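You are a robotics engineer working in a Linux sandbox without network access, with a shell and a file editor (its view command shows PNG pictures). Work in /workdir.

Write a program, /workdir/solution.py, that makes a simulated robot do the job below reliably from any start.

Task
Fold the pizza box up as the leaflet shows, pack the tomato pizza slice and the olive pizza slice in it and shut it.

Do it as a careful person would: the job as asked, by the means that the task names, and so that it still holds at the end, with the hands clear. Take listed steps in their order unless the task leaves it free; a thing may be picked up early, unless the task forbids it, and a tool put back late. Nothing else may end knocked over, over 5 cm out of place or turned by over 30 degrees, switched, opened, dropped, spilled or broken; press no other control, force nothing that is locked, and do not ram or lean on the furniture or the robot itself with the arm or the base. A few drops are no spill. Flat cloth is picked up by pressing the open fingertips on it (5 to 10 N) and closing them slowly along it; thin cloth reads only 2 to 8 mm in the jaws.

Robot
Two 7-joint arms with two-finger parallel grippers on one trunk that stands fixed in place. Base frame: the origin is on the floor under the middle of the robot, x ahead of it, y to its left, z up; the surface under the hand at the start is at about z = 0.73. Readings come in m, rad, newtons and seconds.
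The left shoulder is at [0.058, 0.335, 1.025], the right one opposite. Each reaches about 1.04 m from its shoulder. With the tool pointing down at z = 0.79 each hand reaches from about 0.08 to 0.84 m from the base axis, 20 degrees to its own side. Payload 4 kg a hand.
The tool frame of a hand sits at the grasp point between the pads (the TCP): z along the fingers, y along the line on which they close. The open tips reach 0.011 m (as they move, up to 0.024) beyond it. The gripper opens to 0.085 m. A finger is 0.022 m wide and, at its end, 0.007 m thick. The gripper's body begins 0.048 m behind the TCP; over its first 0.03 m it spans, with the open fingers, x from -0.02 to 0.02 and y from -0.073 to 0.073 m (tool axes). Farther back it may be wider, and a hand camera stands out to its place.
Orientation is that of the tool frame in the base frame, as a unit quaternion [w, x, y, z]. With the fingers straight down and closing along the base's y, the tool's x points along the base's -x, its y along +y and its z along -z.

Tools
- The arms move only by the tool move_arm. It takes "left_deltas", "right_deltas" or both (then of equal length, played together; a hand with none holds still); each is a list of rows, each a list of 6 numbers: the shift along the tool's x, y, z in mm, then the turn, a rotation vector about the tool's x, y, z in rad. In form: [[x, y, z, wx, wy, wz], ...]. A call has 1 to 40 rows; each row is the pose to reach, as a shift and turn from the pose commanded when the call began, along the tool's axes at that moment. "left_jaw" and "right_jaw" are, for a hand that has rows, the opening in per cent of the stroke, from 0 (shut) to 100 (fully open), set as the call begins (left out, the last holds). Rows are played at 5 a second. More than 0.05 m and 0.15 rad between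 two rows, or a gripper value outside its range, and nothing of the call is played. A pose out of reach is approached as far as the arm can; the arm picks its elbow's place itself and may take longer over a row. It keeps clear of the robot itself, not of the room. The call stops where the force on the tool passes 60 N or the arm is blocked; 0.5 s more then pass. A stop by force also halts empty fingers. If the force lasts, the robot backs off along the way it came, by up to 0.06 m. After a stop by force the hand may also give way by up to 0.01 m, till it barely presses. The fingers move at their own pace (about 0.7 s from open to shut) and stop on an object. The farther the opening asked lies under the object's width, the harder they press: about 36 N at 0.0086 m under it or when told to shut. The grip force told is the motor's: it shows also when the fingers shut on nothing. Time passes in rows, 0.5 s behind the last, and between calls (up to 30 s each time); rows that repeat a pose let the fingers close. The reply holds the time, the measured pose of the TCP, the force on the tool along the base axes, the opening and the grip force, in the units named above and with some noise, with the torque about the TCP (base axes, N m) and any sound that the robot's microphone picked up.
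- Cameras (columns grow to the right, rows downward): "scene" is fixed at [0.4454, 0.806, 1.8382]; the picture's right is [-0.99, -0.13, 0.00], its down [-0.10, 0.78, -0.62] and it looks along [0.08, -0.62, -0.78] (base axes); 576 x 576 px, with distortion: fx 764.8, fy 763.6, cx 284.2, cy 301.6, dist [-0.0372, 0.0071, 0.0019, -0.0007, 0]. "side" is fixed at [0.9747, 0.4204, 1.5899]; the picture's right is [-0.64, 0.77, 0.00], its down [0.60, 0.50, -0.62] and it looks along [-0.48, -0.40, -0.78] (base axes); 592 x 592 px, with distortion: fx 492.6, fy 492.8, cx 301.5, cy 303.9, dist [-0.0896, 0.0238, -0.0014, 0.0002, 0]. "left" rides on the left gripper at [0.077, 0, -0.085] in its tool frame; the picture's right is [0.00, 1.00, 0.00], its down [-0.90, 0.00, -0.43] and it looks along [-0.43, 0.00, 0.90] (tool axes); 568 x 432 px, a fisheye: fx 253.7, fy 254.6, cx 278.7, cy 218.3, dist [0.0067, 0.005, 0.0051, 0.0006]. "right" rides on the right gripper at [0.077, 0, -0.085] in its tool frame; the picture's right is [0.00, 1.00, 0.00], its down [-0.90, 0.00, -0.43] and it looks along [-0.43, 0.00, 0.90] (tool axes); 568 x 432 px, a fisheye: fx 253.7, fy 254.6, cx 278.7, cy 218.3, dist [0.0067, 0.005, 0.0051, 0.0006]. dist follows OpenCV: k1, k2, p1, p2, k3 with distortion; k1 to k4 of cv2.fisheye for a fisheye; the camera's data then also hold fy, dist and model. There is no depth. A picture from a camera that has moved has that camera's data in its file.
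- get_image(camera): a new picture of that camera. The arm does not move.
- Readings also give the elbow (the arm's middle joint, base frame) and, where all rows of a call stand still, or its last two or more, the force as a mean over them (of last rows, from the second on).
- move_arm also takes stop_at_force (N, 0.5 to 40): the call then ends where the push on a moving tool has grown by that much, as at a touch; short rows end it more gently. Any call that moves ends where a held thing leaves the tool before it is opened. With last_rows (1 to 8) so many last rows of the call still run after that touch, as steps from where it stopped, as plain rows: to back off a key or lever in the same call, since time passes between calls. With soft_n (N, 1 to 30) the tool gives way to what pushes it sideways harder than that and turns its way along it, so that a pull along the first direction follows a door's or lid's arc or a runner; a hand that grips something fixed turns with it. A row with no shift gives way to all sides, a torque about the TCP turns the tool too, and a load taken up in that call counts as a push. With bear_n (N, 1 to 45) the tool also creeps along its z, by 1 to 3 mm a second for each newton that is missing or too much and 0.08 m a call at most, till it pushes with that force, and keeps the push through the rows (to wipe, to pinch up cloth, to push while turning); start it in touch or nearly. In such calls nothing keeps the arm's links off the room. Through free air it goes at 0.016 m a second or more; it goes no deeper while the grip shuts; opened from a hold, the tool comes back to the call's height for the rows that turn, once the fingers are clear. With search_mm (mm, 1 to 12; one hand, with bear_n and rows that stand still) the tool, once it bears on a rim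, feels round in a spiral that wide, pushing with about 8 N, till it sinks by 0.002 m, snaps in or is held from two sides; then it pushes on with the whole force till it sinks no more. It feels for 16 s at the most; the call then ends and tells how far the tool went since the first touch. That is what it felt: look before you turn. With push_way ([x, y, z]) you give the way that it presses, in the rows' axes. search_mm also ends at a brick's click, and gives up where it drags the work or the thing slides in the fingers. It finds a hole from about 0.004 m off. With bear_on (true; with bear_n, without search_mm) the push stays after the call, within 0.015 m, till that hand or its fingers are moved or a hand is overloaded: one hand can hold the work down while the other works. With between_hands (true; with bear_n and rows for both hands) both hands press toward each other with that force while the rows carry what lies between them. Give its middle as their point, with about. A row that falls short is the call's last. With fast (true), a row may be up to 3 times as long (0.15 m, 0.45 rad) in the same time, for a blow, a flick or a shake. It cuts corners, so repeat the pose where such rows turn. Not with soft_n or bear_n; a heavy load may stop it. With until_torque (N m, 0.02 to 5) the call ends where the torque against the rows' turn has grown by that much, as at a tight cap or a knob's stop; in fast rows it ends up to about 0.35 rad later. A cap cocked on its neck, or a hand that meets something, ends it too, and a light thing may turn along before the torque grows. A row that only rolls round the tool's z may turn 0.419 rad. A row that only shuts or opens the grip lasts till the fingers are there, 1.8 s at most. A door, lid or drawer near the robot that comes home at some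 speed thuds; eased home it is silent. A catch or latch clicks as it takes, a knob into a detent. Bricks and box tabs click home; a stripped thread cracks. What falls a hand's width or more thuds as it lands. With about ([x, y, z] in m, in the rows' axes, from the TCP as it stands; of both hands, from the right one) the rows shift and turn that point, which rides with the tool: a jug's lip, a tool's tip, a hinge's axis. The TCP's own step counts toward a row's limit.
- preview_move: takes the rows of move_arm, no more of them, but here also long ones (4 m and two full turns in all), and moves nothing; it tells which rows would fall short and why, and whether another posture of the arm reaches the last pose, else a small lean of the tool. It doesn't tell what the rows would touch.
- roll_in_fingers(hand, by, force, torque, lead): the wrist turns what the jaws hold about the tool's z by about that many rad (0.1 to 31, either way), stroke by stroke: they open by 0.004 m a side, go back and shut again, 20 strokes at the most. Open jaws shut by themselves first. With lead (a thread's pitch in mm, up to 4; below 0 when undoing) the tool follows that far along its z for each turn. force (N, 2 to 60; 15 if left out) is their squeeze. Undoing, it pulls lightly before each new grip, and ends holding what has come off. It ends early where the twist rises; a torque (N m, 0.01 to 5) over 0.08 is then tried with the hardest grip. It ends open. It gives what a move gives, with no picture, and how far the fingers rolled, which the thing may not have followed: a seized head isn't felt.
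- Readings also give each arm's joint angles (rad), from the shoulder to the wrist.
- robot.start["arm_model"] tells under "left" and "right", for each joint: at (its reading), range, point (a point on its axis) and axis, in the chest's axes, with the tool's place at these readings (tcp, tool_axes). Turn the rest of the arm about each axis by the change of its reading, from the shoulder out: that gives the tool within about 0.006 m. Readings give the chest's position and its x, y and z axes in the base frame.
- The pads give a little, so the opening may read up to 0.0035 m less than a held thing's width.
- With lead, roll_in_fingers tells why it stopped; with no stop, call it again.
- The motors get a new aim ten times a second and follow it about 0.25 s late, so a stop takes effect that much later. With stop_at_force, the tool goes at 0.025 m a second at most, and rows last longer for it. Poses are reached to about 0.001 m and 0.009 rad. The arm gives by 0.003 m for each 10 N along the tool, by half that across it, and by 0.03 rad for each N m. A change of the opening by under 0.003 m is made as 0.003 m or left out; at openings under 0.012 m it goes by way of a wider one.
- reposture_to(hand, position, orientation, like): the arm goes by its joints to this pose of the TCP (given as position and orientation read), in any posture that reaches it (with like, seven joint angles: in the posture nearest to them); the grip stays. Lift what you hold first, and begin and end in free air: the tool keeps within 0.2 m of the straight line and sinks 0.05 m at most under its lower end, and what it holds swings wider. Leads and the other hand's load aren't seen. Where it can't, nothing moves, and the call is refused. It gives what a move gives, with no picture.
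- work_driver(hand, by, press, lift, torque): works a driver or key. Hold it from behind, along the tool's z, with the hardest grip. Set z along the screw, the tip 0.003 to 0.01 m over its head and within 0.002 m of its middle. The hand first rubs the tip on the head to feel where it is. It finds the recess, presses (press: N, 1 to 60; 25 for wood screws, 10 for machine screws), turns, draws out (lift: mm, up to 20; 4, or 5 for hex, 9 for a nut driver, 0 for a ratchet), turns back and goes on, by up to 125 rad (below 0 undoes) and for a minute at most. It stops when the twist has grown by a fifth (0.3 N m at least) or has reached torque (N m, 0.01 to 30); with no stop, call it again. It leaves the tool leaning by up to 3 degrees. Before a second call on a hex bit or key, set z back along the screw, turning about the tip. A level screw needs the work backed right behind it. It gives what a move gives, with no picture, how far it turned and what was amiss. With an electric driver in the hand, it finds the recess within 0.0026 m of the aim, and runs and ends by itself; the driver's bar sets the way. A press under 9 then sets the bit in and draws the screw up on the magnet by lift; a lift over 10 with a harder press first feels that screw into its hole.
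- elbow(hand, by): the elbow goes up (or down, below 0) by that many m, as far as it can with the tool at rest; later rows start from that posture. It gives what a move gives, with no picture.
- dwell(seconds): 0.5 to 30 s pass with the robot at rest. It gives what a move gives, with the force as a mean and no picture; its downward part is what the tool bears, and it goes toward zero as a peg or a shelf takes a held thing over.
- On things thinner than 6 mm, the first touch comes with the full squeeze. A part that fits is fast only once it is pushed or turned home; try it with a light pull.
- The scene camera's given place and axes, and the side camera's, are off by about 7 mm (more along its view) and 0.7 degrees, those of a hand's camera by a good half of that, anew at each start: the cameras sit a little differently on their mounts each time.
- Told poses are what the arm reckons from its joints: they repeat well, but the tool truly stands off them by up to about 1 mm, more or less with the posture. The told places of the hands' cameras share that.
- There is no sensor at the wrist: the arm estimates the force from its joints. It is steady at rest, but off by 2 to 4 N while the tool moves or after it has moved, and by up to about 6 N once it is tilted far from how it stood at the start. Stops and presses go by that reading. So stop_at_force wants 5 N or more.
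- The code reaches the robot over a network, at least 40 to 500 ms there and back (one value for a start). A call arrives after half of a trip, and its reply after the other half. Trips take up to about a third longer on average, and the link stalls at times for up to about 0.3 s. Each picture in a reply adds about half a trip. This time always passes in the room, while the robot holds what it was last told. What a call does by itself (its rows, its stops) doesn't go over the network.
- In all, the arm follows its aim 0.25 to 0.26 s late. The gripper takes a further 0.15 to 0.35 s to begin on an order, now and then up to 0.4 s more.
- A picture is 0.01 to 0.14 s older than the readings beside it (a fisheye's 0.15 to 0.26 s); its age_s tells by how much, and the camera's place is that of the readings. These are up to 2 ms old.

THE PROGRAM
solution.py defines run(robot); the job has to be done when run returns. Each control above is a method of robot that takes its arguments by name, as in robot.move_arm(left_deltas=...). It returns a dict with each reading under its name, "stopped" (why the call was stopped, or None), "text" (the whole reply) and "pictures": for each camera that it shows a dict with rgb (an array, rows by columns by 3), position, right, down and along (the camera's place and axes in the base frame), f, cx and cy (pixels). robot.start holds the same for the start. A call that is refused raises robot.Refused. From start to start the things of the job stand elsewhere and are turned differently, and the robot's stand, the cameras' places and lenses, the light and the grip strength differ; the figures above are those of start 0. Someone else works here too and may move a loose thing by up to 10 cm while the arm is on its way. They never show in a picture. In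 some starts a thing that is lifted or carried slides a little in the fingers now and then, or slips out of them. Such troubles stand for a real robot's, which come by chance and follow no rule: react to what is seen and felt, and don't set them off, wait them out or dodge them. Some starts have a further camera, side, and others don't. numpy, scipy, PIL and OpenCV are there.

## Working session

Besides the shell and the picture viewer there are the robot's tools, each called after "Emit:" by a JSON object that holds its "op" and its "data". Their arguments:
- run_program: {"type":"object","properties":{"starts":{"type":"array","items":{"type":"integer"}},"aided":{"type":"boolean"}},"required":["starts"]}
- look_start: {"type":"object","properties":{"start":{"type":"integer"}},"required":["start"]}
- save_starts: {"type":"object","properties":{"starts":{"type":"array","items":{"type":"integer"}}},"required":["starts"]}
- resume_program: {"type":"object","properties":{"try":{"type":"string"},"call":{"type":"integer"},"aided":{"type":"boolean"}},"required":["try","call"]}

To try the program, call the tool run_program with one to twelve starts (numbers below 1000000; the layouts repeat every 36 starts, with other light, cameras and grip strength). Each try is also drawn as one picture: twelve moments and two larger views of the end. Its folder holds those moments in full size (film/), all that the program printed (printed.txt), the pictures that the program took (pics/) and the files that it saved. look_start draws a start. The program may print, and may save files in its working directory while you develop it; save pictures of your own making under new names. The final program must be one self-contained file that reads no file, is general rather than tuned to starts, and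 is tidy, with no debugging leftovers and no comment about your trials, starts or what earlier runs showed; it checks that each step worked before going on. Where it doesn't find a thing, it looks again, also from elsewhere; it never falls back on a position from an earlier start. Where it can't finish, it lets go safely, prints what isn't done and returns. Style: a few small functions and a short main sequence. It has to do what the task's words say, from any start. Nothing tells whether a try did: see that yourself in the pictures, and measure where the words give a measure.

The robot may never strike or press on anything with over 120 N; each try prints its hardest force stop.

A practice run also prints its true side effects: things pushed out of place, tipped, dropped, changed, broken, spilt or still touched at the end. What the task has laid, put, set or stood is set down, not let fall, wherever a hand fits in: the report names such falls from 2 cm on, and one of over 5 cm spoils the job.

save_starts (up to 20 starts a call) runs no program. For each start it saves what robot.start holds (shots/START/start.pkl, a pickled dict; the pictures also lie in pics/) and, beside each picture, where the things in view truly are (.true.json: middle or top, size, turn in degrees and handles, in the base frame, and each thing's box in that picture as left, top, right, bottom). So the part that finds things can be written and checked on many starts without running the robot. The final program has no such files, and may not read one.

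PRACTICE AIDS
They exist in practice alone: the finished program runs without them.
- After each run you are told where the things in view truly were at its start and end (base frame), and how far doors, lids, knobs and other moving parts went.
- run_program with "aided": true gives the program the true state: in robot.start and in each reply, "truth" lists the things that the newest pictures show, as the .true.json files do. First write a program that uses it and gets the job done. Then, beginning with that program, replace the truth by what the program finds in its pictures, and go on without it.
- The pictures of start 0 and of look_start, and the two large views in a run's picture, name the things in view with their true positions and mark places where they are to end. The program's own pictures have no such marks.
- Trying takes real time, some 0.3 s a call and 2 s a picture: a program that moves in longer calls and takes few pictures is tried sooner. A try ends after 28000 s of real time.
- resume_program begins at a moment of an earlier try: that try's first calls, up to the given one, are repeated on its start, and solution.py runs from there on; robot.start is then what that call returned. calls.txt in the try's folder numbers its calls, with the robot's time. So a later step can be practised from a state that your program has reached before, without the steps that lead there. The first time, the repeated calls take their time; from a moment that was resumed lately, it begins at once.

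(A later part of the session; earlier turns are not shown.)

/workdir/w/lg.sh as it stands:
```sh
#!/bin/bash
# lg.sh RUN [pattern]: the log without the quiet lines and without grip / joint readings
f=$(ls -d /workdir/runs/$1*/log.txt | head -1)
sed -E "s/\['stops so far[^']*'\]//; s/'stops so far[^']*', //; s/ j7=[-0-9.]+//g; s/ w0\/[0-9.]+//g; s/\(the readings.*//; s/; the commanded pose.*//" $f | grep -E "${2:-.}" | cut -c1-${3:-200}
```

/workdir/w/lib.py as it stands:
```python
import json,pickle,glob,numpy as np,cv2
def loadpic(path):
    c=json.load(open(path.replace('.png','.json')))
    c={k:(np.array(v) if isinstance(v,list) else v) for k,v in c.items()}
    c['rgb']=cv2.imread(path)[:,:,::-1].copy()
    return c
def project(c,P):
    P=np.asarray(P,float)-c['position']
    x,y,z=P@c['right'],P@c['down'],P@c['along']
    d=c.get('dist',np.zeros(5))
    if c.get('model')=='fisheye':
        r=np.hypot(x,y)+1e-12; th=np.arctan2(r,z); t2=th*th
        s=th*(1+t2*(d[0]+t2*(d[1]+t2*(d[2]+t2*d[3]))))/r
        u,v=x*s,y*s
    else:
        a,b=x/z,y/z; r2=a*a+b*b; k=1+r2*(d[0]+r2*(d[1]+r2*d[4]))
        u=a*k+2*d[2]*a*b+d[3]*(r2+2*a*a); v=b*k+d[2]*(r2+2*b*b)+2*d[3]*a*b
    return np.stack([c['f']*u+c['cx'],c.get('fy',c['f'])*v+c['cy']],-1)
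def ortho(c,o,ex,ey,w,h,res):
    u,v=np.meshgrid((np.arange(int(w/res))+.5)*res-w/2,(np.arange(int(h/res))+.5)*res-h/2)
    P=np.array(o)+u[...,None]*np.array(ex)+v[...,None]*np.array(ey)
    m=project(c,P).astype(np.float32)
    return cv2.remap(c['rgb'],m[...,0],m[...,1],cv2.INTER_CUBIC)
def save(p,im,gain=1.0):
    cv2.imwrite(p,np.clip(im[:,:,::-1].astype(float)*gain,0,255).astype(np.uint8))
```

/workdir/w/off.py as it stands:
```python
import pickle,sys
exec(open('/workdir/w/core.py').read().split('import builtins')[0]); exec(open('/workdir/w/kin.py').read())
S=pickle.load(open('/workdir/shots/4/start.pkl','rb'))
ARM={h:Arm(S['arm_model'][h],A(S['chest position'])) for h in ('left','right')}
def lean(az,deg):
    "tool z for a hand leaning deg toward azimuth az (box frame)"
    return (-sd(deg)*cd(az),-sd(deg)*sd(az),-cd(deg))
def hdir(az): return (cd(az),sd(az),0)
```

```bash
cd /workdir; cat w/dry.py w/rp.py w/ev.py w/lay.py; ls; ls runs 2>/dev/null | tail -20
```

```text
"""dry.py layouts...: play the program against a kinematic stand-in: python errors, reach, hand-to-hand room"""
import sys,glob,pickle,traceback,numpy as np
sys.path.insert(0,'/workdir/w')
K={}; exec(open('/workdir/w/off.py').read(),K)
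from lay import truth
G={}; exec(compile(''.join(open(f).read() for f in sorted(glob.glob('/workdir/p/*.py'))),'prog','exec'),G)
globals().update({k:G[k] for k in 'shift turn Rotation HANDS apply on_table Slice'.split()})
class Fake:
    class Refused(Exception): pass
    def __init__(s,S):
        s.start=S; s.r=dict(S); s.r['text']=''; s.r['stopped']=None; s.t=0; s.n=0; s.worst={}; s.jaw={h:85 for h in HANDS}
        s.P={h:G['Arms'](s).aim[h] for h in HANDS}
    def who(s): return '.'.join([f.name for f in traceback.extract_stack() if f.filename=='prog' and f.name not in('play','move','run','attempt')][:2])
    def out(s):
        for h in HANDS:
            s.r[h+'_position']=s.P[h][:3,3]/1000; s.r[h+'_orientation']=np.roll(Rotation.from_matrix(s.P[h][:3,:3]).as_quat(),1)
            w=s.jaw[h]; who=s.who()
            s.r[h+'_gripper_width']=(w or (6.5 if 'carry' in who or 'lock' in who else 1.5))/1000; s.r[h+'_grasp_force']=2
        s.r['text']='heard: click' ; s.n+=1
        return dict(s.r)
    def check(s,hs):
        who=s.who(); W=s.worst.setdefault(who,dict(gap=999,miss=0,lim=9,ymin=9,xmax=0))
        pl=lambda h:(s.P[h][:3,3]/1000,s.P[h][:3,:3])
        if np.linalg.norm(s.P['left'][:3,3]-s.P['right'][:3,3])<330: W['gap']=min(W['gap'],K['gap'](pl('left'),int(s.jaw['left']),pl('right'),int(s.jaw['right'])))
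        for h in hs:
            best=None
            for q3 in (0,-0.5,0.5,-1,1):
                q,e,m=K['ARM'][h].ik(*pl(h),q3)
                if best is None or (e>0.002,-m)<(best[1]>0.002,-best[2]): best=(q,e,m)
                if e<0.002 and m>0.15: break
            W['miss']=max(W['miss'],best[1]*1000); W['lim']=min(W['lim'],best[2])
            pts=K['hp'](pl(h),int(s.jaw[h])); low=pts[pts[:,2]<1.0]
            if len(low): W['ymin']=min(W['ymin'],low[:,1].min()); W['xmax']=max(W['xmax'],low[:,0].max())
    def move_arm(s,**k):
        hs=[h for h in HANDS if h+'_deltas' in k]; P0=dict(s.P); n=len(k[hs[0]+'_deltas']); assert 1<=n<=40
        for h in hs:
            if h+'_jaw' in k: assert 0<=k[h+'_jaw']<=100; s.jaw[h]=k[h+'_jaw']*0.85
        for i in range(n):
            for h in hs:
                d=np.array(k[h+'_deltas'][i]); new=P0[h]@shift(d[:3])@turn(np.degrees(d[3:])); st=np.linalg.inv(s.P[h])@new
                assert np.linalg.norm(st[:3,3])<=50 and np.radians(np.linalg.norm(G['turn_of'](st)))<=0.15,s.who()
                s.P[h]=new
            if GEO and (i==n-1 or i%4==3): s.check(hs)
        s.t+=n/5+0.7
        return s.out()
    def dwell(s,seconds): s.t+=seconds; return s.out()
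    def reposture_to(s,hand,position,orientation,like=None):
        s.P[hand]=shift(np.array(position)*1000); s.P[hand][:3,:3]=Rotation.from_quat(np.roll(orientation,-1)).as_matrix(); return s.out()
GEO='q' not in sys.argv
_go=G['Flap'].go
G['Flap'].go=lambda s,*a,**k:(_go(s,*a,**k),9)[1]
for lay in [int(a) for a in sys.argv[1:] if a!='q']:
    T=truth(lay); S=pickle.load(open(f'/workdir/shots/{lay}/start.pkl','rb')); rb=Fake(S); st={'packed':0}
    pc=lambda t,r:Slice(np.r_[np.array(t['centre'][:2])*1000,t['yaw']],r)
    def survey(job):
        b=T['pizza box']; job.place=np.r_[np.array(b['centre'][:2])*1000,b['yaw']%360]
        job.edge=T['bottle pump']['centre'][0]*1000-325 if 'bottle pump' in T else {27:276,0:326,5:326,12:326,6:276,24:276,18:276}.get(lay,226)
        job.slices=[pc(T['tomato pizza slice'],1.5),pc(T['olive pizza slice'],1.2)]; st['job']=job
        for h,y in zip(HANDS,(130,-250)): job.arms.reposture(h,G['finger']((400,y,1050),0),[0]*7)
    def see(job,hands,hinges=(),**k):
        for n in hinges: job.angles[n]=90
    def wrap_(name,after):
        f=ORIG.setdefault(name,G[name]) 
        def g(job,*a,**k): f(job,*a,**k); after(job,*a,**k)
        G[name]=g
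    ORIG=globals().setdefault('ORIG',{})
    def dragged(job,goal):
        m=np.r_[apply(job.box,(0,85,0))[:2],job.place[2]]; w=goal-m; w[2]=G['wrap'](w[2]); m=m+w/max(1,np.linalg.norm(w[:2])/140,abs(w[2])/35)
        job.place=np.r_[apply(on_table(*m),(0,-85,0))[:2],m[2]]
    def pulled(job,b): job.place=job.place-(0,110,0)
    def putted(job,*a): st['packed']+=1
    wrap_('drag',dragged); wrap_('pull_from_under',pulled); wrap_('put',putted)
    def find(view,mid,half=0,**k):
        job=st['job']; return [Slice(np.r_[apply(job.box,(0,(53,-22)[i],0))[:2],0],p.redness) if i<st['packed'] else p for i,p in enumerate(job.slices)]
    G['survey']=survey; G['Job'].see=see; G['Job'].confirm=lambda *a:0; G['Job'].view=lambda job,h:None; G['find_slices']=find
    G['run'](rb); print('layout',lay,'calls',rb.n,'t %.0f'%rb.t,'edge %.0f'%st['job'].edge,'board %.0f'%st['job'].board,st['job'].place.round())
    for who,W in rb.worst.items():
        if W['gap']<(10 if 'lock' in who else 15) or W['miss']>2 or W['lim']<0.04 or W['ymin']<-0.75 or W['xmax']>st['job'].edge/1000+0.43: print('   ',who,{k:round(float(v),2) for k,v in W.items()})
"""replay of recorded looks: from rp import *; for rec in looks('048_start89'): ..."""
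import sys,time,glob,pickle; sys.path.insert(0,'/workdir/w')
from lay import truth,loadpic
for _f in sorted(glob.glob('/workdir/p/*.py')): exec(compile(open(_f).read(),_f,'exec'))
np.set_printoptions(precision=1,suppress=True,linewidth=200)
abbr = lambda n: ''.join(w[0] if i < len(n.split()) - 1 else w[:4] for i, w in enumerate(n.split()))
def pictures(run):
    d=f'/workdir/runs/{run}'
    calls=[int(l.split()[0]) for l in open(d+'/calls.txt') if 'get_image' in l]
    fs=sorted((f for f in glob.glob(d+'/pics/*.png') if '/000_' not in f),key=lambda f:int(f.split('/')[-1].split('_')[0]))
    return dict(zip(calls[::-1],fs[::-1]))
def looks(run):
    P=pictures(run)
    for r in pickle.load(open(f'/workdir/runs/{run}/sees.pkl','rb')):
        b=r['before']; r['files']=[P[r['n']+1+i] for i in range(len(r['hands']))]
        r['views']=lambda r=r,b=b:[View(h,loadpic(f),b['mounts'][h],b['whites'][h]) for h,f in zip(r['hands'],r['files'])]
        yield r
def mkjob(b):
    j=Job.__new__(Job); j.__dict__.update(pickle.loads(pickle.dumps(b))); return j
def draw(views,place,angles,path='/workdir/w/a.png',half=340,step=1.0,ev=False):
    out=[]
    for v in views:
        pl=grid(apply(on_table(*place),85*Y),half,step); im=np.nan_to_num(v.sample(v.rgb,pl)); im=np.clip(im*220/np.percentile(im,97),0,255)
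        if ev: im=np.dstack([v.evidence(pl)*100+128]*3)
        im=np.ascontiguousarray(im.astype(np.uint8)[:,:,::-1])
        for poly in silhouette(v,place,angles): cv2.polylines(im,[np.int32((poly-pl[0,0])/step*16)],True,(0,0,255),1,cv2.LINE_AA,4)
        w,n,e=find_edges(v,place,angles,5)
        for q in apply(v.camera,e): cv2.circle(im,tuple(np.int32((q[:2]-pl[0,0])/step)),1,(255,0,0),-1)
        out.append(im[::-1][:,int(half*0.3/step):-int(half*0.3/step)])
    if path: cv2.imwrite(path,np.hstack(out))
    return np.hstack(out)
"""ev.py runs...: replay all looks with the present vision code"""
import sys; sys.path.insert(0,'/workdir/w')
from rp import *
from multiprocessing import Pool
def one(run):
    out=[]; E=[]
    for r in looks(run):
        if r['truth'] is None: continue
        j=mkjob(r['before']); T=r['angles']
        for n in j.angles:
            if n.endswith(' ear') and (j.angles[n]==0) and (j.angles[n.split()[0]+' side']>50 or n.split()[0]+' side' in r['hinges']): j.angles[n]=-12
        if 'lid' in r['hinges']: j.angles.update({'lid':90,'back wall':90})
        p,a,seen=j.locate(r['views'](),r['hinges']); e=np.r_[p[:2]-r['truth'][:2],wrap(p[2]-r['truth'][2])]; E.append(e)
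        bad=[f'{abbr(n)} {a[n]:.0f}/{T[n]:.0f}' for n in r['hinges'] if T[n] is not None and abs(a[n]-T[n])>10]
        if bad or abs(e).max()>2.2: out.append(f"  {run} {r['n']} {e} {seen} {bad}")
    return out,np.array(E)
if __name__=='__main__':
    R=Pool(2).map(one,sys.argv[1:]); 
    for o,e in R: print('\n'.join(o))
    E=np.vstack([e for o,e in R]); np.set_printoptions(precision=2); print(len(E),'mean',E.mean(0),'rms',np.sqrt((E**2).mean(0)))
import sys,json,glob; sys.path.insert(0,'w')
from lib import *
OUT=[(0,-202.5),(86,-202.5),(91,-147),(91,-149),(132,-149),(143,-129),(143,129),(132,149),(87.3,150),(131,200),(131,305),(87.3,322),(82,328),(71,372),(0,372)]
OUT=np.array(OUT+[(-x,y) for x,y in OUT[::-1]])/1000
def truth(s):
    T={}
    for f in glob.glob(f'shots/{s}/pics/*.true.json'):
        t=json.load(open(f))
        for x in (t['things'] if isinstance(t,dict) else t): T[x['name']]=x
    return T
def R2(a): a=np.radians(a); return np.array([[np.cos(a),-np.sin(a)],[np.sin(a),np.cos(a)]])
if __name__=='__main__':
  tiles=[]
  for s in range(36):
    T=truth(s); c=loadpic(f'shots/{s}/pics/000_side.png')
    res=0.005; o=np.array([0.55,-0.2,0.73])
    im=np.ascontiguousarray(np.clip(ortho(c,o,[0,-1,0],[-1,0,0],1.4,0.9,res)*1.6,0,255).astype(np.uint8)[:,:,::-1])
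    px=lambda P:np.int32(np.c_[(-(P[:,1]-o[1])+0.7)/res,(-(P[:,0]-o[0])+0.45)/res])
    b=T['pizza box']; cv2.polylines(im,[px(OUT@R2(b['yaw']).T+b['centre'][:2])],True,(0,0,255))
    txt=f"{s} box {b['centre'][:2]} {b['yaw']}"
    for n,t in T.items():
        if 'size' in t and 'centre' in t and n!='pizza box':
            q=np.array([[1,1],[1,-1],[-1,-1],[-1,1]])*np.array(t['size'][:2])/2@R2(t['yaw']).T+t['centre'][:2]
            cv2.polylines(im,[px(q)],True,(255,0,0))
            if n=='pizza box leaflet': k=q[np.argsort(q@R2(t['yaw'])[:,1]*np.sign(R2(t['yaw'])[0,1]))[:2]]; txt+=f" leaf {k[np.argsort(k[:,1])].round(2).tolist()}"
            if n=='serving board': txt+=f" board {t['centre'][:2]} ymin {q[:,1].min():.3f}"
    for x in (0.2,0.4,0.6,0.8): cv2.polylines(im,[px(np.array([[x,0.5],[x,0.46]]))],False,(0,255,0))
    cv2.polylines(im,[px(np.array([[0.1,0],[0.16,0]]))],False,(0,255,0))
    cv2.putText(im,str(s),(3,14),0,0.5,(0,255,255)); tiles.append(im); print(txt)
  cv2.imwrite('w/a.png',np.vstack([np.hstack(tiles[i:i+6]) for i in range(0,36,6)]))
log.txt
p
pics
runs
shots
solution.py
start0
w
042_start89
043_start40
043_start55
043_start64
043_start89
044_start40
044_start55
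044_start64
044_start89
045_start40
046_start40
047_start40
048_start55
048_start63
048_start64
048_start89
049_start39
049_start55
049_start63
049_start64
```

```bash
cd /workdir; w/lg.sh 049_start63 '.' 170 | awk 'NR>=1 && NR<=175'
```

```text
 1 t1 survey.survey l F[-1, -1, -2] r F[0, 0, 0] box[493, -160, 731, 39, 0] tomato[411, 230, 750, 179, 0] olive[410, 316, 750, 184, 0] board[411, 273, 736, 91, 0] 
 2 t3 survey.reposture l F[0, -1, -1]  
 3 t4 survey.reposture r F[2, -1, 0]  
 6 t14 survey.reposture l F[0, -2, -1]  
 7 t23 survey.reposture r F[2, 0, 0]  
-  slices [([411.0, 229.0, -1.0], 1.41), ([410.0, 315.0, 3.0], 1.22)]
-  slices [([411.0, 229.0, -1.0], 1.31), ([410.0, 316.0, 3.0], 1.18)]
-9 survey [ 492.4 -161.7   38.5] err [-0.6 -1.3 -0.1] 588/610 
-  edge 276.0 board 178.91333682844723 {'left': array([ 0.3,  2.1, -8.8,  0.4,  0.2,  0. ]), 'right': array([ 1. , -1.5, -4. , -0.1, -0.5,  0.3])}
#STEP laying out the blank call 9 t23
 10 t28 drag.travel l F[0, -2, 0] r F[1, 2, 1]  
 11 t29 lay_out.drag l F[1, -2, 0] r F[1, 1, 0]  
 12 t30 lay_out.drag l F[-3, 1, 15] r F[-1, -1, 15]  
 13 t35 lay_out.drag l F[0, 3, 11] r F[1, 4, 12] box[531, -321, 731, 38, 0] 
 14 t36 look.lift l F[1, -4, -1] r F[1, -1, 0]  
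 15 t38 look.travel l F[0, -2, 0] r F[1, -1, -1]  
-17 see lr [ 529.8 -323.1   38.1] err [-0.8 -1.5 -0.1] 294 
 18 t41 drag.travel l F[2, -1, 0] r F[2, 1, 0]  
 19 t42 lay_out.drag l F[0, -2, 0] r F[1, 0, 1]  
 20 t43 lay_out.drag l F[-4, 2, 12] r F[-1, 0, 12]  
 21 t47 lay_out.drag l F[5, 3, 10] r F[-4, -4, 10] box[578, -277, 731, 72, 0] 
 22 t48 look.lift l F[0, -3, -1] r F[1, -1, -1]  
 23 t51 look.travel l F[0, -1, -1] r F[1, 0, -1]  
-25 see lr [ 577.1 -278.4   71.8] err [-0.9 -2.  -0.2] 239 
 26 t54 drag.travel l F[0, -2, 0] r F[1, -1, -1]  
 27 t55 lay_out.drag l F[0, -1, 0] r F[2, 0, 1]  
 28 t56 lay_out.drag l F[-1, 1, 9] r F[-1, -1, 13]  
 29 t59 lay_out.drag l F[4, 5, 8] r F[-2, -3, 12] box[578, -238, 731, 103, 0] 
 30 t60 look.lift l F[0, -3, -1] r F[1, 0, -1]  
 31 t62 look.travel l F[0, -3, -1] r F[1, 0, 0]  
-33 see lr [ 576.6 -239.   103.5] err [-0.4 -1.8  0.1] 252 
 34 t65 drag.travel l F[-1, -3, 1] r F[1, -1, 1]  
 35 t67 lay_out.drag l F[0, -1, -1] r F[1, 1, 0]  
 36 t68 lay_out.drag l F[-2, 2, 11] r F[-1, 0, 13]  
 37 t71 lay_out.drag l F[4, 2, 8] r F[-4, -4, 12] box[544, -210, 731, 136, 0] 
 38 t72 look.lift l F[1, -3, -1] r F[2, 0, -1]  
 39 t74 look.travel l F[0, -2, -2] r F[1, 1, 0]  
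-41 see lr [ 541.9 -211.6  136.6] err [-1.  -2.  -0.1] 313 
 42 t77 drag.travel l F[0, 0, -2] r F[1, 0, 0]  
 43 t78 lay_out.drag l F[0, -1, 2] r F[1, 0, 0]  
 44 t79 lay_out.drag l F[-2, 2, 10] r F[0, 1, 12]  
 45 t84 lay_out.drag l F[6, -2, 9] r F[-1, -4, 10] box[457, -85, 731, 177, 0] 
 46 t86 look.lift l F[0, -2, -2] r F[1, 0, -1]  
 47 t88 look.travel l F[0, -1, -1] r F[0, 0, 0]  
-49 see lr [454.6 -85.3 177.3] err [-0.6 -1.7  0.1] 290 
#STEP the near side call 49 t88
 50 t91 hold.travel l F[2, -3, 0] r F[3, 1, 0]  
 52 t93 fold_side.hold r F[2, 0, 0]  
 53 t95 hold.bear r F[-4, -6, 31]  
 54 t97 seat.go l F[0, -1, 2]  
 55 t98 seat.go l F[-12, -1, 5]  
 56 t101 rise.go l F[2, -1, -2]  
 57 t102 seat.go l F[0, -2, 0]  
 58 t104 seat.go l F[-10, 0, 4]  
 59 t105 seat.go l F[-14, 0, 4]  
 60 t108 rise.go l F[-9, -1, -1] nside=20 
 61 t109 seat.go l F[1, -1, 0] nside=4 
 62 t110 seat.go l F[-12, -1, 3]  
 63 t112 rise.go l F[-12, -2, 0] nside=24 
 64 t114 rise.go l F[-8, -1, 2] nside=45 
 65 t117 fold.go l F[-6, 0, 8] nside=146 nbear=-13 nfear=-13 
 66 t127 fold.wait l F[-4, -1, 5] nside=149 nbear=-28 nfear=-28 box[460, -83, 731, 177, 0] 
 67 t130 fold.go l F[1, -2, -2] nside=88 nbear=-12 nfear=-12 
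 68 t132 look.lift l F[1, -3, -4] r F[3, 0, -1]  
 69 t133 look.travel l F[0, -2, -2] r F[1, 0, 0]  
-71 see lr [457.6 -84.8 176.6] err [-1.1 -1.5 -0.1] 401 nside 89/88 
#STEP the far side call 71 t133
 72 t141 hold.travel l F[1, -3, 0] r F[0, -2, 0] leaflet[877, 103, 863, 236, 0] 
 74 t143 fold_side.hold l F[2, -2, 0]  
 75 t144 hold.bear l F[-3, 4, 31]  
 76 t146 seat.go r F[1, -1, 1]  
 77 t148 seat.go r F[14, -1, 0]  
 78 t150 rise.go r F[11, -2, 1] fside=24 box[457, -85, 731, 176, 0] 
 79 t152 seat.go r F[1, 0, 0] fside=6 
 80 t153 seat.go r F[13, 0, 0]  
 81 t155 rise.go r F[9, -1, 2] fside=31 
 82 t157 rise.go r F[6, -1, 3] fside=48 
 83 t160 fold.go r F[5, -2, 8] fside=145 fbear=-12 ffear=-12 
 84 t170 fold.wait l F[-2, 2, 30] fside=150 fbear=-28 ffear=-28 
 85 t173 fold.go r F[1, 0, 0] fside=89 fbear=-12 ffear=-12 
 86 t174 look.lift l F[1, -2, -3] r F[2, 0, -1]  
 87 t181 look.travel l F[0, -1, -1] r F[2, 1, 0]  
-89 see lr [455.8 -85.8 175.6] err [-1.2 -1.6 -0.1] 392 fside 88/89 
#STEP the far back ear call 89 t181
 90 t185 hold.travel l F[1, -2, -2] r F[0, 0, 0]  
 92 t187 fold_ear.hold l F[2, -2, 1]  
 93 t188 hold.bear l F[-3, 5, 30]  
 94 t191 fold_ear.sweep r F[1, 0, 1]  
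 95 t198 fold_ear.sweep r F[0, -1, 1] fside=84 fbear=148 
 96 t200 fold_ear.sweep r F[1, 0, 0] fbear=82 
 97 t201 look.lift l F[1, -3, -1] r F[1, 0, -1]  
 98 t204 look.travel l F[1, -2, -2] r F[2, 0, 0]  
-100 see lr [456.6 -86.  175.6] err [-0.6 -1.6 -0.2] 397 fbear 85/82 
#STEP the near back ear call 100 t204
 101 t207 hold.travel l F[2, -2, -1] r F[2, 0, 0]  
 103 t209 fold_ear.hold r F[2, 0, 0]  
 104 t211 hold.bear r F[-4, -1, 30]  
 105 t213 fold_ear.sweep l F[0, -2, -1]  
 106 t219 fold_ear.sweep l F[2, -2, -1] nside=84 nbear=151 
 107 t221 fold_ear.sweep l F[1, -3, -2] nbear=83 
 108 t222 look.lift l F[1, -2, -1] r F[2, -1, -1]  
 109 t225 look.travel l F[1, -2, 0] r F[0, 0, 0]  
-111 see lr [456.8 -86.2 175.6] err [-0.6 -1.4  0. ] 400 nbear 81/83 
#STEP the near front ear call 111 t225
 112 t229 hold.travel l F[1, -2, -2] r F[2, 1, 1]  
 114 t231 fold_ear.hold r F[2, 0, 0]  
 115 t232 hold.bear r F[-3, -3, 30]  
 116 t234 fold_ear.sweep l F[0, -3, 0]  
 117 t241 fold_ear.sweep l F[3, -1, -2] nfear=154 
 118 t243 fold_ear.sweep l F[-2, -2, -2] nfear=85 
 119 t244 look.lift l F[1, -2, -2] r F[2, 0, 0]  
 120 t246 look.travel l F[1, -2, -2] r F[0, 0, 0]  
-122 see lr [456.8 -86.5 175.6] err [-0.8 -1.7  0.1] 394 nfear 86/85 
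#STEP the far front ear call 122 t246
 123 t249 hold.travel l F[0, -2, 0] r F[2, 0, -1]  
 125 t252 fold_ear.hold r F[1, 0, 0]  
 126 t253 hold.bear r F[-2, -4, 30]  
 127 t255 fold_ear.sweep l F[2, -2, -1]  
 128 t262 fold_ear.sweep l F[-1, 0, 0] ffear=150 
 129 t264 fold_ear.sweep l F[3, -1, -1] ffear=82 
 130 t265 look.lift l F[1, -2, -3] r F[3, 0, -1]  
 131 t267 look.travel l F[0, -2, -2] r F[0, -1, 1]  
-133 see lr [457.1 -86.2 175.6] err [-0.9 -1.6 -0.2] 396 ffear 88/82 
#STEP the front wall call 133 t267
 134 t272 hold.travel l F[0, -4, 0] r F[3, -1, 0]  
 136 t274 raise_front.hold r F[2, 1, 0]  
 137 t276 hold.bear r F[-2, -4, 31]  
 138 t278 seat.go l F[-1, -2, 2]  
 139 t279 seat.go l F[1, 12, 5]  
 140 t282 rise.go l F[2, 12, 1] wtop=10 iwall=11 
 141 t283 seat.go l F[0, -2, -2] wtop=0 iwall=0 
 142 t285 seat.go l F[2, 12, 4]  
 143 t288 rise.go l F[1, 1, -1] fwall=24 wtop=26 iwall=22 
 144 t294 raise_front.go l F[-3, 1, 21] fwall=91 wtop=29 iwall=75 nfear=95 ffear=95 
 145 t302 raise_front.wait l F[0, -4, 2] fwall=88 wtop=45 iwall=89 nfear=89 ffear=89 
 146 t307 raise_front.go l F[1, -3, -1] fwall=49 wtop=23 iwall=52 nfear=85 ffear=85 
 147 t308 look.lift l F[1, -2, -1] r F[2, 0, -1]  
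 148 t312 look.travel l F[0, -2, -2] r F[1, 0, 0]  
-150 see lr [457.5 -86.4 175.7] err [-0.7 -1.8 -0.1] 483 fwall 47/49 iwall 33/52 
#STEP the inner wall call 150 t312
 151 t319 hold.travel l F[1, -1, 1] r F[1, 1, 0]  
 153 t321 lock_front.hold r F[2, 0, 1]  
 154 t323 hold.bear r F[-3, -3, 30]  
 155 t325 lock_front l F[1, -1, -1] w32/0.0  
 156 t329 lock_front l F[2, 0, -1] w32/0.7 fwall=85 nfear=89 ffear=89 
 157 t331 lock_front l F[1, -1, -2] w32/0.4 wtop=26 iwall=58 
 158 t333 lock_front l F[0, 1, 0] w32/0.8 fwall=89 wtop=30 iwall=67 
 159 t335 lock_front l F[0, 0, 1] w32/0.2 wtop=36 iwall=80 nfear=92 ffear=92 
 160 t336 lock_front l F[1, -1, 4] w32/0.9 iwall=94 
 161 t338 lock_front l F[2, -1, 4] w32/1.3 iwall=105 
 162 t339 lock_front l F[-1, 0, 8] w34/2.0 wtop=44 iwall=109 nside=87 fside=87 
 163 t341 lock_front l F[0, 0, 2] w16/3.5 wtop=51 iwall=117 nfear=90 ffear=90 
 164 t343 lock_front l F[2, -2, -2] w6/28.2 wtop=54 iwall=125 
 165 t345 lock_front.lift r F[1, -1, -1]  
 166 t347 lock_front r F[2, 0, 1]  
 167 t349 lock_front.bear r F[-3, 2, 30]  
 168 t352 lock_front.grip l F[-1, -3, -2] w8/0.0 wtop=64 iwall=115 
 169 t355 lock_front.wait l F[0, -3, -2] w8/0.4  
 170 t357 lock_front.grip l F[0, -3, -2] w24/0.8 iwall=104 
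 171 t359 lock_front r F[2, 2, 0] wtop=53 iwall=111 box[476, -93, 731, 190, 0] 
the inner wall: the tabs have not clicked
 172 t361 let_go.grip l F[1, -2, -1] w45/0.3 wtop=45 iwall=97 box[475, -85, 731, 190, 0] 
 173 t363 look.lift l F[1, -2, 0] w45/0.0 r F[2, 0, -1] fwall=52 wtop=36 iwall=74 nfear=87 ffear=87 box[455, -87, 731, 178, 0] 
 174 t368 look.travel l F[0, -1, -2] r F[1, 0, 0]  
-176 see lr [455.3 -89.3 178.1] err [ 0.1 -1.9 -0.4] 483 fwall 51/52 iwall 33/74 
 177 t375 hold.travel l F[0, -3, 2] r F[2, -2, -1]  
 179 t378 lock_front.hold r F[2, 0, 0]  
 180 t379 hold.bear r F[-2, -3, 29]  
 181 t381 lock_front l F[0, 0, 0] w32/0.0  
 182 t385 lock_front l F[2, 0, 0] w32/0.2 fwall=85 
 183 t387 lock_front l F[1, -2, 0] w32/1.0 ffear=89 
 184 t389 lock_front l F[-1, -1, -1] w32/0.7 fwall=88 
 185 t391 lock_front l F[0, -1, 1] w32/0.8 iwall=80 nfear=90 
 186 t392 lock_front l F[0, -2, 1] w32/0.7 wtop=43 iwall=89 
 187 t394 lock_front l F[0, 0, 3] w32/1.3 wtop=45 iwall=98 
```

```bash
cd /workdir; w/lg.sh 049_start63 '.' 150 | awk 'NR>=176' | grep -vE "look\.(lift|travel)|hold\.(travel|bear)|\.hold |seat\.go|rise\.go"
```

```text
 188 t395 lock_front l F[1, 1, 3] w33/2.0 iwall=101 
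 189 t397 lock_front l F[2, -2, -1] w15/2.7 iwall=124 
 190 t399 lock_front l F[2, -2, -4] w6/28.1 wtop=55 
 191 t400 lock_front.lift r F[2, 0, -2] box[457, -90, 735, 178, 0] 
 192 t403 lock_front r F[2, 1, 1]  
 193 t405 lock_front.bear r F[-3, -1, 34] box[459, -89, 732, 179, 1] 
!194 t408 lock_front.grip l F[1, -2, 0] w8/0.1 wtop=90 iwall=90 ['heard: click, click']
 195 t410 lock_front.wait l F[2, -2, 0] w8/0.1  
 196 t412 lock_front.grip l F[1, -2, -1] w24/0.1  
 197 t414 lock_front r F[1, 1, -1] box[456, -98, 731, 179, 0] 
-201 see lr [456.5 -98.5 179.2] err [ 0.5 -1.3 -0.2] 493 fwall 91/90 
#STEP the back wall call 201 t422
 202 t425 carry.travel l F[0, -3, -2] w40/0.1  
 203 t427 raise_back.carry l F[1, -2, 1] w40/0.1  
 204 t429 raise_back.carry l F[0, -2, -1] w6/28.1  
 205 t431 raise_back.carry l F[0, -3, -1] w6/28.3 box[440, -11, 731, 180, 0] 
 206 t433 carry.grip l F[0, -2, -1] w30/0.0  
-210 see lr [440.4 -12.  180. ] err [-0.4 -1.2 -0.2] 521 
 223 t461 fold.go r F[1, -2, 1] flap=137 
 224 t472 fold.wait l F[-5, 7, 30]  
 225 t474 fold.go r F[1, 0, 1] flap=82 
-229 see lr [442.1 -13.6 179.9] err [ 0.1 -1.3 -0.1] 553 flap 81/82 
 234 t489 raise_back r F[2, 0, 1] w56/0.1  
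 235 t492 raise_back.pinch r F[1, 2, 0] w2/21.6 flap=90 
 236 t500 raise_back r F[-1, -2, -6] w2/21.5 iwall=93 bwall=78 lid=13 flap=-0 nbear=89 fbear=89 box[443, -13, 731, 180, 0] 
 237 t507 raise_back r F[1, 2, 2] w2/21.7 bwall=0 lid=1 flap=89 nbear=83 fbear=82 
 238 t510 raise_back.grip r F[1, 0, 1] w85/0.2 lid=4 flap=38 
-242 see lr [442.2 -13.  180. ] err [ 0.2 -1.1 -0. ] 556 flap 38/38 
#STEP the near wing call 242 t514
 254 t539 fold.go l F[0, -2, 2] nwing=155 
 255 t550 fold.wait l F[-1, -2, 2]  
 256 t553 fold.go l F[1, -2, -2] nwing=92 
-260 see lr [446.9 -13.1 179.4] err [-0.1 -1.1  0. ] 562 nwing 93/92 
#STEP the far wing call 260 t557
 261 t561 carry.travel l F[1, -2, 0] w40/0.2  
 262 t563 fold_wing.carry l F[0, -1, 0] w40/0.1  
 263 t566 fold_wing.carry l F[-1, -2, 0] w6/27.9 box[448, -14, 731, 180, 0] 
 264 t567 fold_wing.carry l F[4, -1, 1] w6/27.4 box[391, -11, 731, 180, 0] 
 265 t569 carry.grip l F[3, -1, 1] w30/0.1  
-269 see lr [391.9 -11.5 180. ] err [ 0.7 -1.  -0.3] 556 
 281 t596 fold.go r F[4, 0, 4] fwing=159 
 282 t606 fold.wait l F[-3, 5, 29]  
 283 t609 fold.go r F[2, -1, 0] fwing=94 
-287 see lr [393.4 -13.1 179.8] err [ 0.4 -0.9 -0.1] 566 fwing 96/94 
#STEP the flap call 287 t613
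 292 t625 fold.go r F[0, -1, 0]  
 295 t632 fold.go r F[1, -1, 0] flap=165 
 296 t643 fold.wait l F[-3, 8, 30]  
 297 t646 fold.go r F[1, 0, 0] flap=99 
-301 see lr [395.2 -15.3 179.5] err [ 1.2 -1.3 -0.5] 608 flap 99/99 
#STEP packing the slices call 301 t651
 302 t654 slices_seen.lift l F[1, -2, -1]  
 303 t655 slices_seen.travel l F[2, -1, -2]  
-  slices [([410.0, 228.0, 6.0], 1.45)]
 305 t657 slices_seen.lift l F[2, -1, -2]  
 306 t659 slices_seen.travel l F[-1, -3, -1]  
-  slices [([410.0, 228.0, -1.0], 1.36), ([425.0, 316.0, 4.0], 1.15)]
 308 t661 slices_seen.lift l F[0, -3, -2]  
 309 t663 slices_seen.travel l F[2, -1, -1]  
-  slices [([410.0, 228.0, -1.0], 1.4), ([409.0, 314.0, 3.0], 1.17)]
 311 t665 pick.travel l F[-1, -1, 0] w70/0.2  
 312 t666 pack.pick l F[1, -2, 0] w70/0.0  
!313 t669 pack.pick l F[0, -2, 0] w70/0.1  ["stopped in row 9 (left hand): the force on the tool changed by as much as was asked
 314 t670 pack.pick l F[3, -2, -4] w70/0.0  
 315 t672 pick.grip l F[3, -2, -2] w49/2.2  
 316 t674 pick.lift l F[1, -3, -4] w49/2.0 tomato[411, 228, 808, 179, 0] 
 317 t678 put.travel l F[1, -1, -2] w49/2.0 tomato[396, -69, 803, 179, 0] 
 318 t681 pack.put l F[0, -3, 0] w49/1.8 tomato[396, -69, 740, 179, 0] 
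 319 t684 put.grip l F[0, -3, 0] w58/0.0  
 320 t685 put.lift l F[1, -3, -2] w58/0.1  
 321 t686 slices_seen.lift l F[2, -2, -2] w58/0.1  
 322 t688 slices_seen.travel l F[2, -2, -1]  
-  slices [([392.0, -68.0, -2.0], 1.43)]
 324 t689 slices_seen.lift l F[2, -2, -2]  
 325 t692 slices_seen.travel l F[0, -4, -1]  
-  slices [([427.0, 316.0, 4.0], 1.15)]
 327 t693 slices_seen.lift l F[-1, -4, 0]  
 328 t695 slices_seen.travel l F[1, -1, -1]  
-  slices [([414.0, 315.0, 3.0], 1.17)]
 330 t697 pick.travel l F[2, -2, 0] w70/0.1  
 331 t698 pack.pick l F[0, -3, 0] w70/0.0  
!332 t701 pack.pick l F[-3, -2, 13] w64/5.9  ["stopped in row 9 (left hand): the force on the tool changed by as much as was asked
!333 t702 pack.pick l F[0, -1, -3] w71/0.0  ['stopped in row 1 (left hand): the held thing left the tool
 334 t702 pack.pick l F[1, -1, -1] w71/0.1  
 335 t705 pick.grip l F[1, 0, 1] w48/3.1  
 336 t707 pick.lift l F[1, -1, -2] w47/2.7 olive[410, 315, 806, 183, 0] 
 337 t712 put.travel l F[0, 0, -2] w47/2.6 olive[392, 8, 801, 180, 0] 
 338 t715 pack.put l F[1, -2, 4] w48/2.6 olive[393, 8, 740, 180, 0] 
 339 t717 put.grip l F[2, -2, 1] w58/0.0  
 340 t720 put.lift l F[2, -3, -3] w58/0.0  
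 341 t720 slices_seen.lift l F[0, -1, -1] w58/0.1  
 342 t722 slices_seen.travel l F[2, -1, -3]  
-  slices [([394.0, -68.0, -1.0], 1.43), ([393.0, 6.0, -1.0], 1.17)]
#STEP shutting the lid call 343 t722
 344 t726 stand_lid.travel l F[0, 0, -2] r F[1, 0, 0]  
 345 t728 shut.stand_lid l F[1, -2, 1] w36/0.1  
 346 t730 stand_lid.pinch l F[0, -2, 0] w2/21.6 flap=111 
 347 t736 shut.stand_lid l F[2, -4, -1] w2/21.5 bwall=64 lid=23 flap=35 nbear=88 fbear=88 box[396, -10, 734, 180, 2] tomato[398, -64, 745, 180, 2] oli
 348 t740 shut.stand_lid r F[3, 0, -1] box[396, -2, 734, 179, 2] tomato[398, -56, 745, 180, 2] olive[395, 20, 743, 179, 2] 
 349 t742 stand_lid.grip l F[2, -3, -1] w50/0.0 flap=63 box[396, 6, 731, 180, 0] tomato[398, -49, 740, 180, 0] olive[395, 27, 740, 179, 0] 
 350 t744 shut.stand_lid l F[1, -2, -1] w50/0.2  
 351 t748 shut.travel l F[1, -3, -1] bwall=62 
 352 t750 shut l F[2, 0, 0] bwall=69 box[396, -14, 731, 180, 0] tomato[398, -68, 740, 180, 0] olive[395, 9, 740, 180, 0] 
 353 t756 shut r F[1, -2, 0] bwall=90 lid=69 
 354 t758 shut l F[3, -1, -3]  
 355 t761 shut l F[3, -2, 2] bwall=86 lid=75 flap=101 
 356 t763 shut l F[-1, -1, 0] r F[2, -3, 4] bwall=90 lid=80 flap=112 
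 357 t764 shut l F[2, -5, -2] flap=96 
 358 t769 shut r F[2, -2, 2] lid=92 flap=89 
 359 t770 shut.lift r F[2, -1, 0]  
-363 see lr [397.3 -16.  179.6] err [ 1.6 -1.9 -0.1] 752 bwall 90/88 lid 87/90 
#END call 363 t776 {'fwall': 90, 'wtop': 84, 'iwall': 95, 'bwall': 88, 'lid': 90, 'flap': 89, 'nside': 89, 'nwing': 92, 'nbear': 90, 'nfear': 90, 'fsi
```

```bash
cd /workdir; w/lg.sh 049_start39 '.' 170 | awk '/shutting the lid/{p=1} p' | head -70
```

```text
#STEP shutting the lid call 337 t675
 338 t679 stand_lid.travel l F[-1, 0, 0] r F[0, 2, 0]  
 339 t680 shut.stand_lid l F[0, 1, 0] w36/0.1  
 340 t683 stand_lid.pinch l F[0, 1, 1] w2/35.9 flap=111 tomato[339, -61, 740, 359, 0] olive[342, 14, 740, 359, 0] 
 341 t689 shut.stand_lid l F[1, -1, -1] w2/35.4 bwall=28 lid=40 flap=48 fbear=84 box[339, 53, 745, 179, 8] tomato[339, 3, 761, 359, 8] olive[342, 77, 750, 359, 8] 
 342 t692 shut.stand_lid r F[-1, 0, 2] bwall=42 lid=26 nbear=86 box[339, 51, 741, 179, 6] tomato[339, 1, 756, 359, 6] 
 343 t694 stand_lid.grip l F[1, -2, -1] w50/0.1 flap=75 box[339, 52, 731, 179, 0] tomato[339, 0, 740, 359, 0] olive[342, 75, 740, 359, 0] 
 344 t696 shut.stand_lid l F[0, -1, -1] w50/0.0  
 345 t699 shut.travel l F[0, -1, 0]  
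 346 t702 shut l F[-2, 5, 12] wtop=96 iwall=84 lid=29 box[340, 40, 731, 179, 0] tomato[340, -12, 740, 359, 0] olive[343, 64, 740, 359, 0] 
 347 t708 shut r F[0, -1, 0] bwall=90 lid=54 
 348 t710 shut l F[2, 0, 0] lid=44 nbear=90 fbear=90 box[341, 60, 731, 179, 0] tomato[341, 9, 740, 359, 0] olive[344, 84, 740, 359, 0] 
 349 t713 shut l F[0, 2, 0]  
 350 t714 shut l F[2, 3, 2] r F[-1, -7, 14] lid=57 flap=80 box[341, 68, 731, 180, 0] tomato[342, 17, 740, 0, 0] olive[344, 92, 740, 359, 0] 
 351 t716 shut l F[0, 0, 1] lid=63 flap=43 
!352 t718 shut r F[0, 0, 5] lid=72 flap=-8 box[342, 79, 731, 179, 0] tomato[342, 28, 740, 0, 0] olive[345, 103, 740, 359, 0] ["stopped in row 6 (right hand): the force on
 353 t719 shut.lift r F[0, 0, -2] bwall=84 lid=54 flap=16 
 354 t721 look.lift l F[-1, 0, -1] r F[-2, 0, 0] bwall=66 lid=47 flap=19 
 355 t725 look.travel l F[0, -1, 1] r F[-1, 1, -1] lid=33 
*357 see lr [347.2  79.8 179.6] err [5.2 0.7 0.2] 391 bwall 53/66 lid 12/33 flap 94/19 
 358 t731 stand_lid.travel l F[0, -1, 1] r F[0, 2, 1] bwall=8 lid=18 nbear=83 fbear=81 
 359 t733 shut.stand_lid l F[2, 0, 0] w36/0.1 bwall=0 lid=2 
 360 t735 stand_lid.pinch l F[2, 0, 0]  
shutting the lid: the flap is not in the jaws
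 361 t738 look.lift l F[0, 0, 1] r F[-1, 0, 0]  
 362 t742 look.travel l F[0, 0, -1] r F[-1, 1, 0]  
*364 see lr [346.7  78.5 178.7] err [ 4.7 -0.6 -0.7] 689 bwall -1/0 lid 3/4 flap 94/19 
 365 t748 stand_lid.travel l F[1, 1, 0] r F[0, 1, 1]  
 366 t750 shut.stand_lid l F[0, 0, 0] w36/0.1  
 367 t752 stand_lid.pinch l F[0, 0, 0]  
shutting the lid: the flap is not in the jaws
 368 t755 look.lift l F[0, -2, 1] r F[0, 0, 0]  
 369 t758 look.travel l F[0, -1, 0] r F[-1, -1, 0]  
*371 see lr [346.4  78.5 178.9] err [ 4.4 -0.5 -0.5] 652 bwall 0/0 lid 0/4 flap 94/19 
Not done: shutting the lid did not work
#END call 371 t758 {'fwall': 90, 'wtop': 95, 'iwall': 84, 'bwall': 0, 'lid': 4, 'flap': 19, 'nside': 90, 'nwing': 93, 'nbear': 83, 'nfear': 90, 'fside': 90, 'fwing': 94, 
```

```bash
cd /workdir; w/lg.sh 049_start39 '.' 170 | awk '/STEP the near side/{p=1} /STEP the far back ear/{p=0} p' | grep -vE "look\.(lift|travel)"; w/lg.sh 049_start39 'survey' 200 | tail -1
```

```text
#STEP the near side call 17 t40
 18 t43 hold.travel l F[1, 0, 2] r F[0, 1, 0]  
 20 t44 fold_side.hold r F[0, 2, 2]  
 21 t46 hold.bear r F[-1, -2, 29]  
 22 t48 seat.go l F[0, 0, 0]  
 23 t49 seat.go l F[-13, -1, 9]  
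 24 t50 seat.go l F[-13, -1, 9]  
 25 t53 rise.go l F[-13, 0, 0] nside=18 box[406, -52, 731, 179, 0] 
 26 t54 seat.go l F[0, 0, 1] nside=2 
 27 t55 seat.go l F[-12, 1, 9]  
 28 t56 seat.go l F[-15, 1, 10]  
 29 t58 rise.go l F[-13, 0, 2] nside=21 
 30 t59 rise.go l F[-13, 1, 8] nside=40 
 31 t62 fold.go l F[-5, 2, 9] nside=147 nbear=-15 nfear=-15 
 32 t72 fold.wait l F[-4, 0, 6] nside=150 nbear=-28 nfear=-28 
 33 t75 fold.go l F[2, -1, -1] nside=89 nbear=-13 nfear=-13 
-37 see lr [407.  -53.3 179. ] err [ 0.7 -1.  -0.1] 412 nside 90/89 
#STEP the far side call 37 t78
 38 t85 hold.travel l F[0, 1, 1] r F[-1, 0, 0] leaflet[788, -94, 863, 281, 0] 
 40 t87 fold_side.hold l F[1, 0, 2]  
 41 t88 hold.bear l F[-3, 6, 31]  
 42 t90 seat.go r F[-2, -1, 0]  
 43 t91 seat.go r F[12, -1, 0]  
 44 t92 seat.go r F[1, -2, 3]  
 45 t93 seat.go r F[2, -1, 4]  
 46 t96 rise.go r F[0, 1, 0]  
 47 t97 seat.go r F[0, 1, 0]  
 48 t99 seat.go r F[1, 0, 4]  
 49 t100 seat.go r F[1, 0, 3]  
 50 t101 seat.go r F[2, -1, 4]  
 51 t103 rise.go r F[-1, -1, -1]  
 52 t105 seat.go r F[0, 0, 0]  
 53 t106 seat.go r F[1, 1, 2]  
 54 t107 seat.go r F[2, 0, 2]  
 55 t108 seat.go r F[1, 0, 2]  
 56 t110 rise.go r F[-1, -1, 0]  
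 57 t112 seat.go r F[0, 1, 0]  
 58 t113 seat.go r F[2, -1, 3]  
 59 t114 seat.go r F[1, 0, 1]  
 60 t115 seat.go r F[1, 0, 2]  
 61 t118 rise.go r F[-1, -1, -2]  
 62 t119 seat.go r F[0, -2, 1]  
 63 t120 seat.go r F[0, -1, 2]  
 64 t121 seat.go r F[0, -1, 2]  
 65 t122 seat.go r F[1, 0, 2]  
 66 t125 rise.go r F[2, 2, -1]  
 67 t126 seat.go r F[0, 1, 0]  
 68 t127 seat.go r F[0, -1, 0]  
 69 t128 seat.go r F[0, -1, -1]  
 70 t129 seat.go r F[8, 1, -1]  
 71 t132 rise.go r F[11, 0, -7] box[401, -56, 731, 178, 0] 
 72 t133 seat.go r F[-2, -1, 0]  
 73 t134 seat.go r F[12, 1, 0]  
 74 t135 seat.go r F[15, 0, 0]  
 75 t137 rise.go r F[16, -1, -10]  
 76 t138 rise.go r F[22, -3, -14] box[397, -57, 731, 178, 0] 
 77 t141 fold.go r F[1, 1, 2] nside=63 nbear=-6 nfear=-6 box[401, -54, 731, 176, 0] 
 78 t152 fold.wait l F[2, 5, 29]  
 79 t155 fold.go r F[-1, 0, 0] nside=72 nbear=-10 nfear=-9 
-83 see lr [400.4 -55.7 176.4] err [ 0.4 -1.  -0. ] 366 nside 90/72 fside 0/1 
 84 t169 hold.travel l F[1, 1, 0] r F[-1, -1, -1]  
 86 t171 fold_side.hold l F[0, 0, 2]  
 87 t172 hold.bear l F[0, 7, 30]  
 88 t174 seat.go r F[-1, -2, 2]  
 89 t175 seat.go r F[12, -2, 0] box[398, -56, 731, 176, 0] 
 90 t176 seat.go r F[14, -2, -1]  
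 91 t179 rise.go r F[12, -4, 0] fside=24 
 92 t180 seat.go r F[0, 0, -1] fside=6 
 93 t181 seat.go r F[15, 0, 1] box[395, -57, 731, 175, 0] 
 94 t182 seat.go r F[16, 0, 0]  
 95 t184 rise.go r F[12, -2, 4] fside=30 
 96 t185 rise.go r F[5, -2, 3] fside=55 
 97 t188 fold.go r F[5, -2, 10] fside=147 fbear=-16 ffear=-16 
 98 t199 fold.wait l F[-5, 2, 29] fside=150 fbear=-29 ffear=-29 
 99 t202 fold.go r F[0, 0, 0] fside=89 fbear=-13 ffear=-13 
-103 see lr [396.  -58.3 174.2] err [ 1.4 -1.3 -0. ] 303 nside 90/72 fside 90/89 
-9 survey [427.6  -1.2 207.4] err [ 1.2 -1.2 -0.1] 770/774 
```

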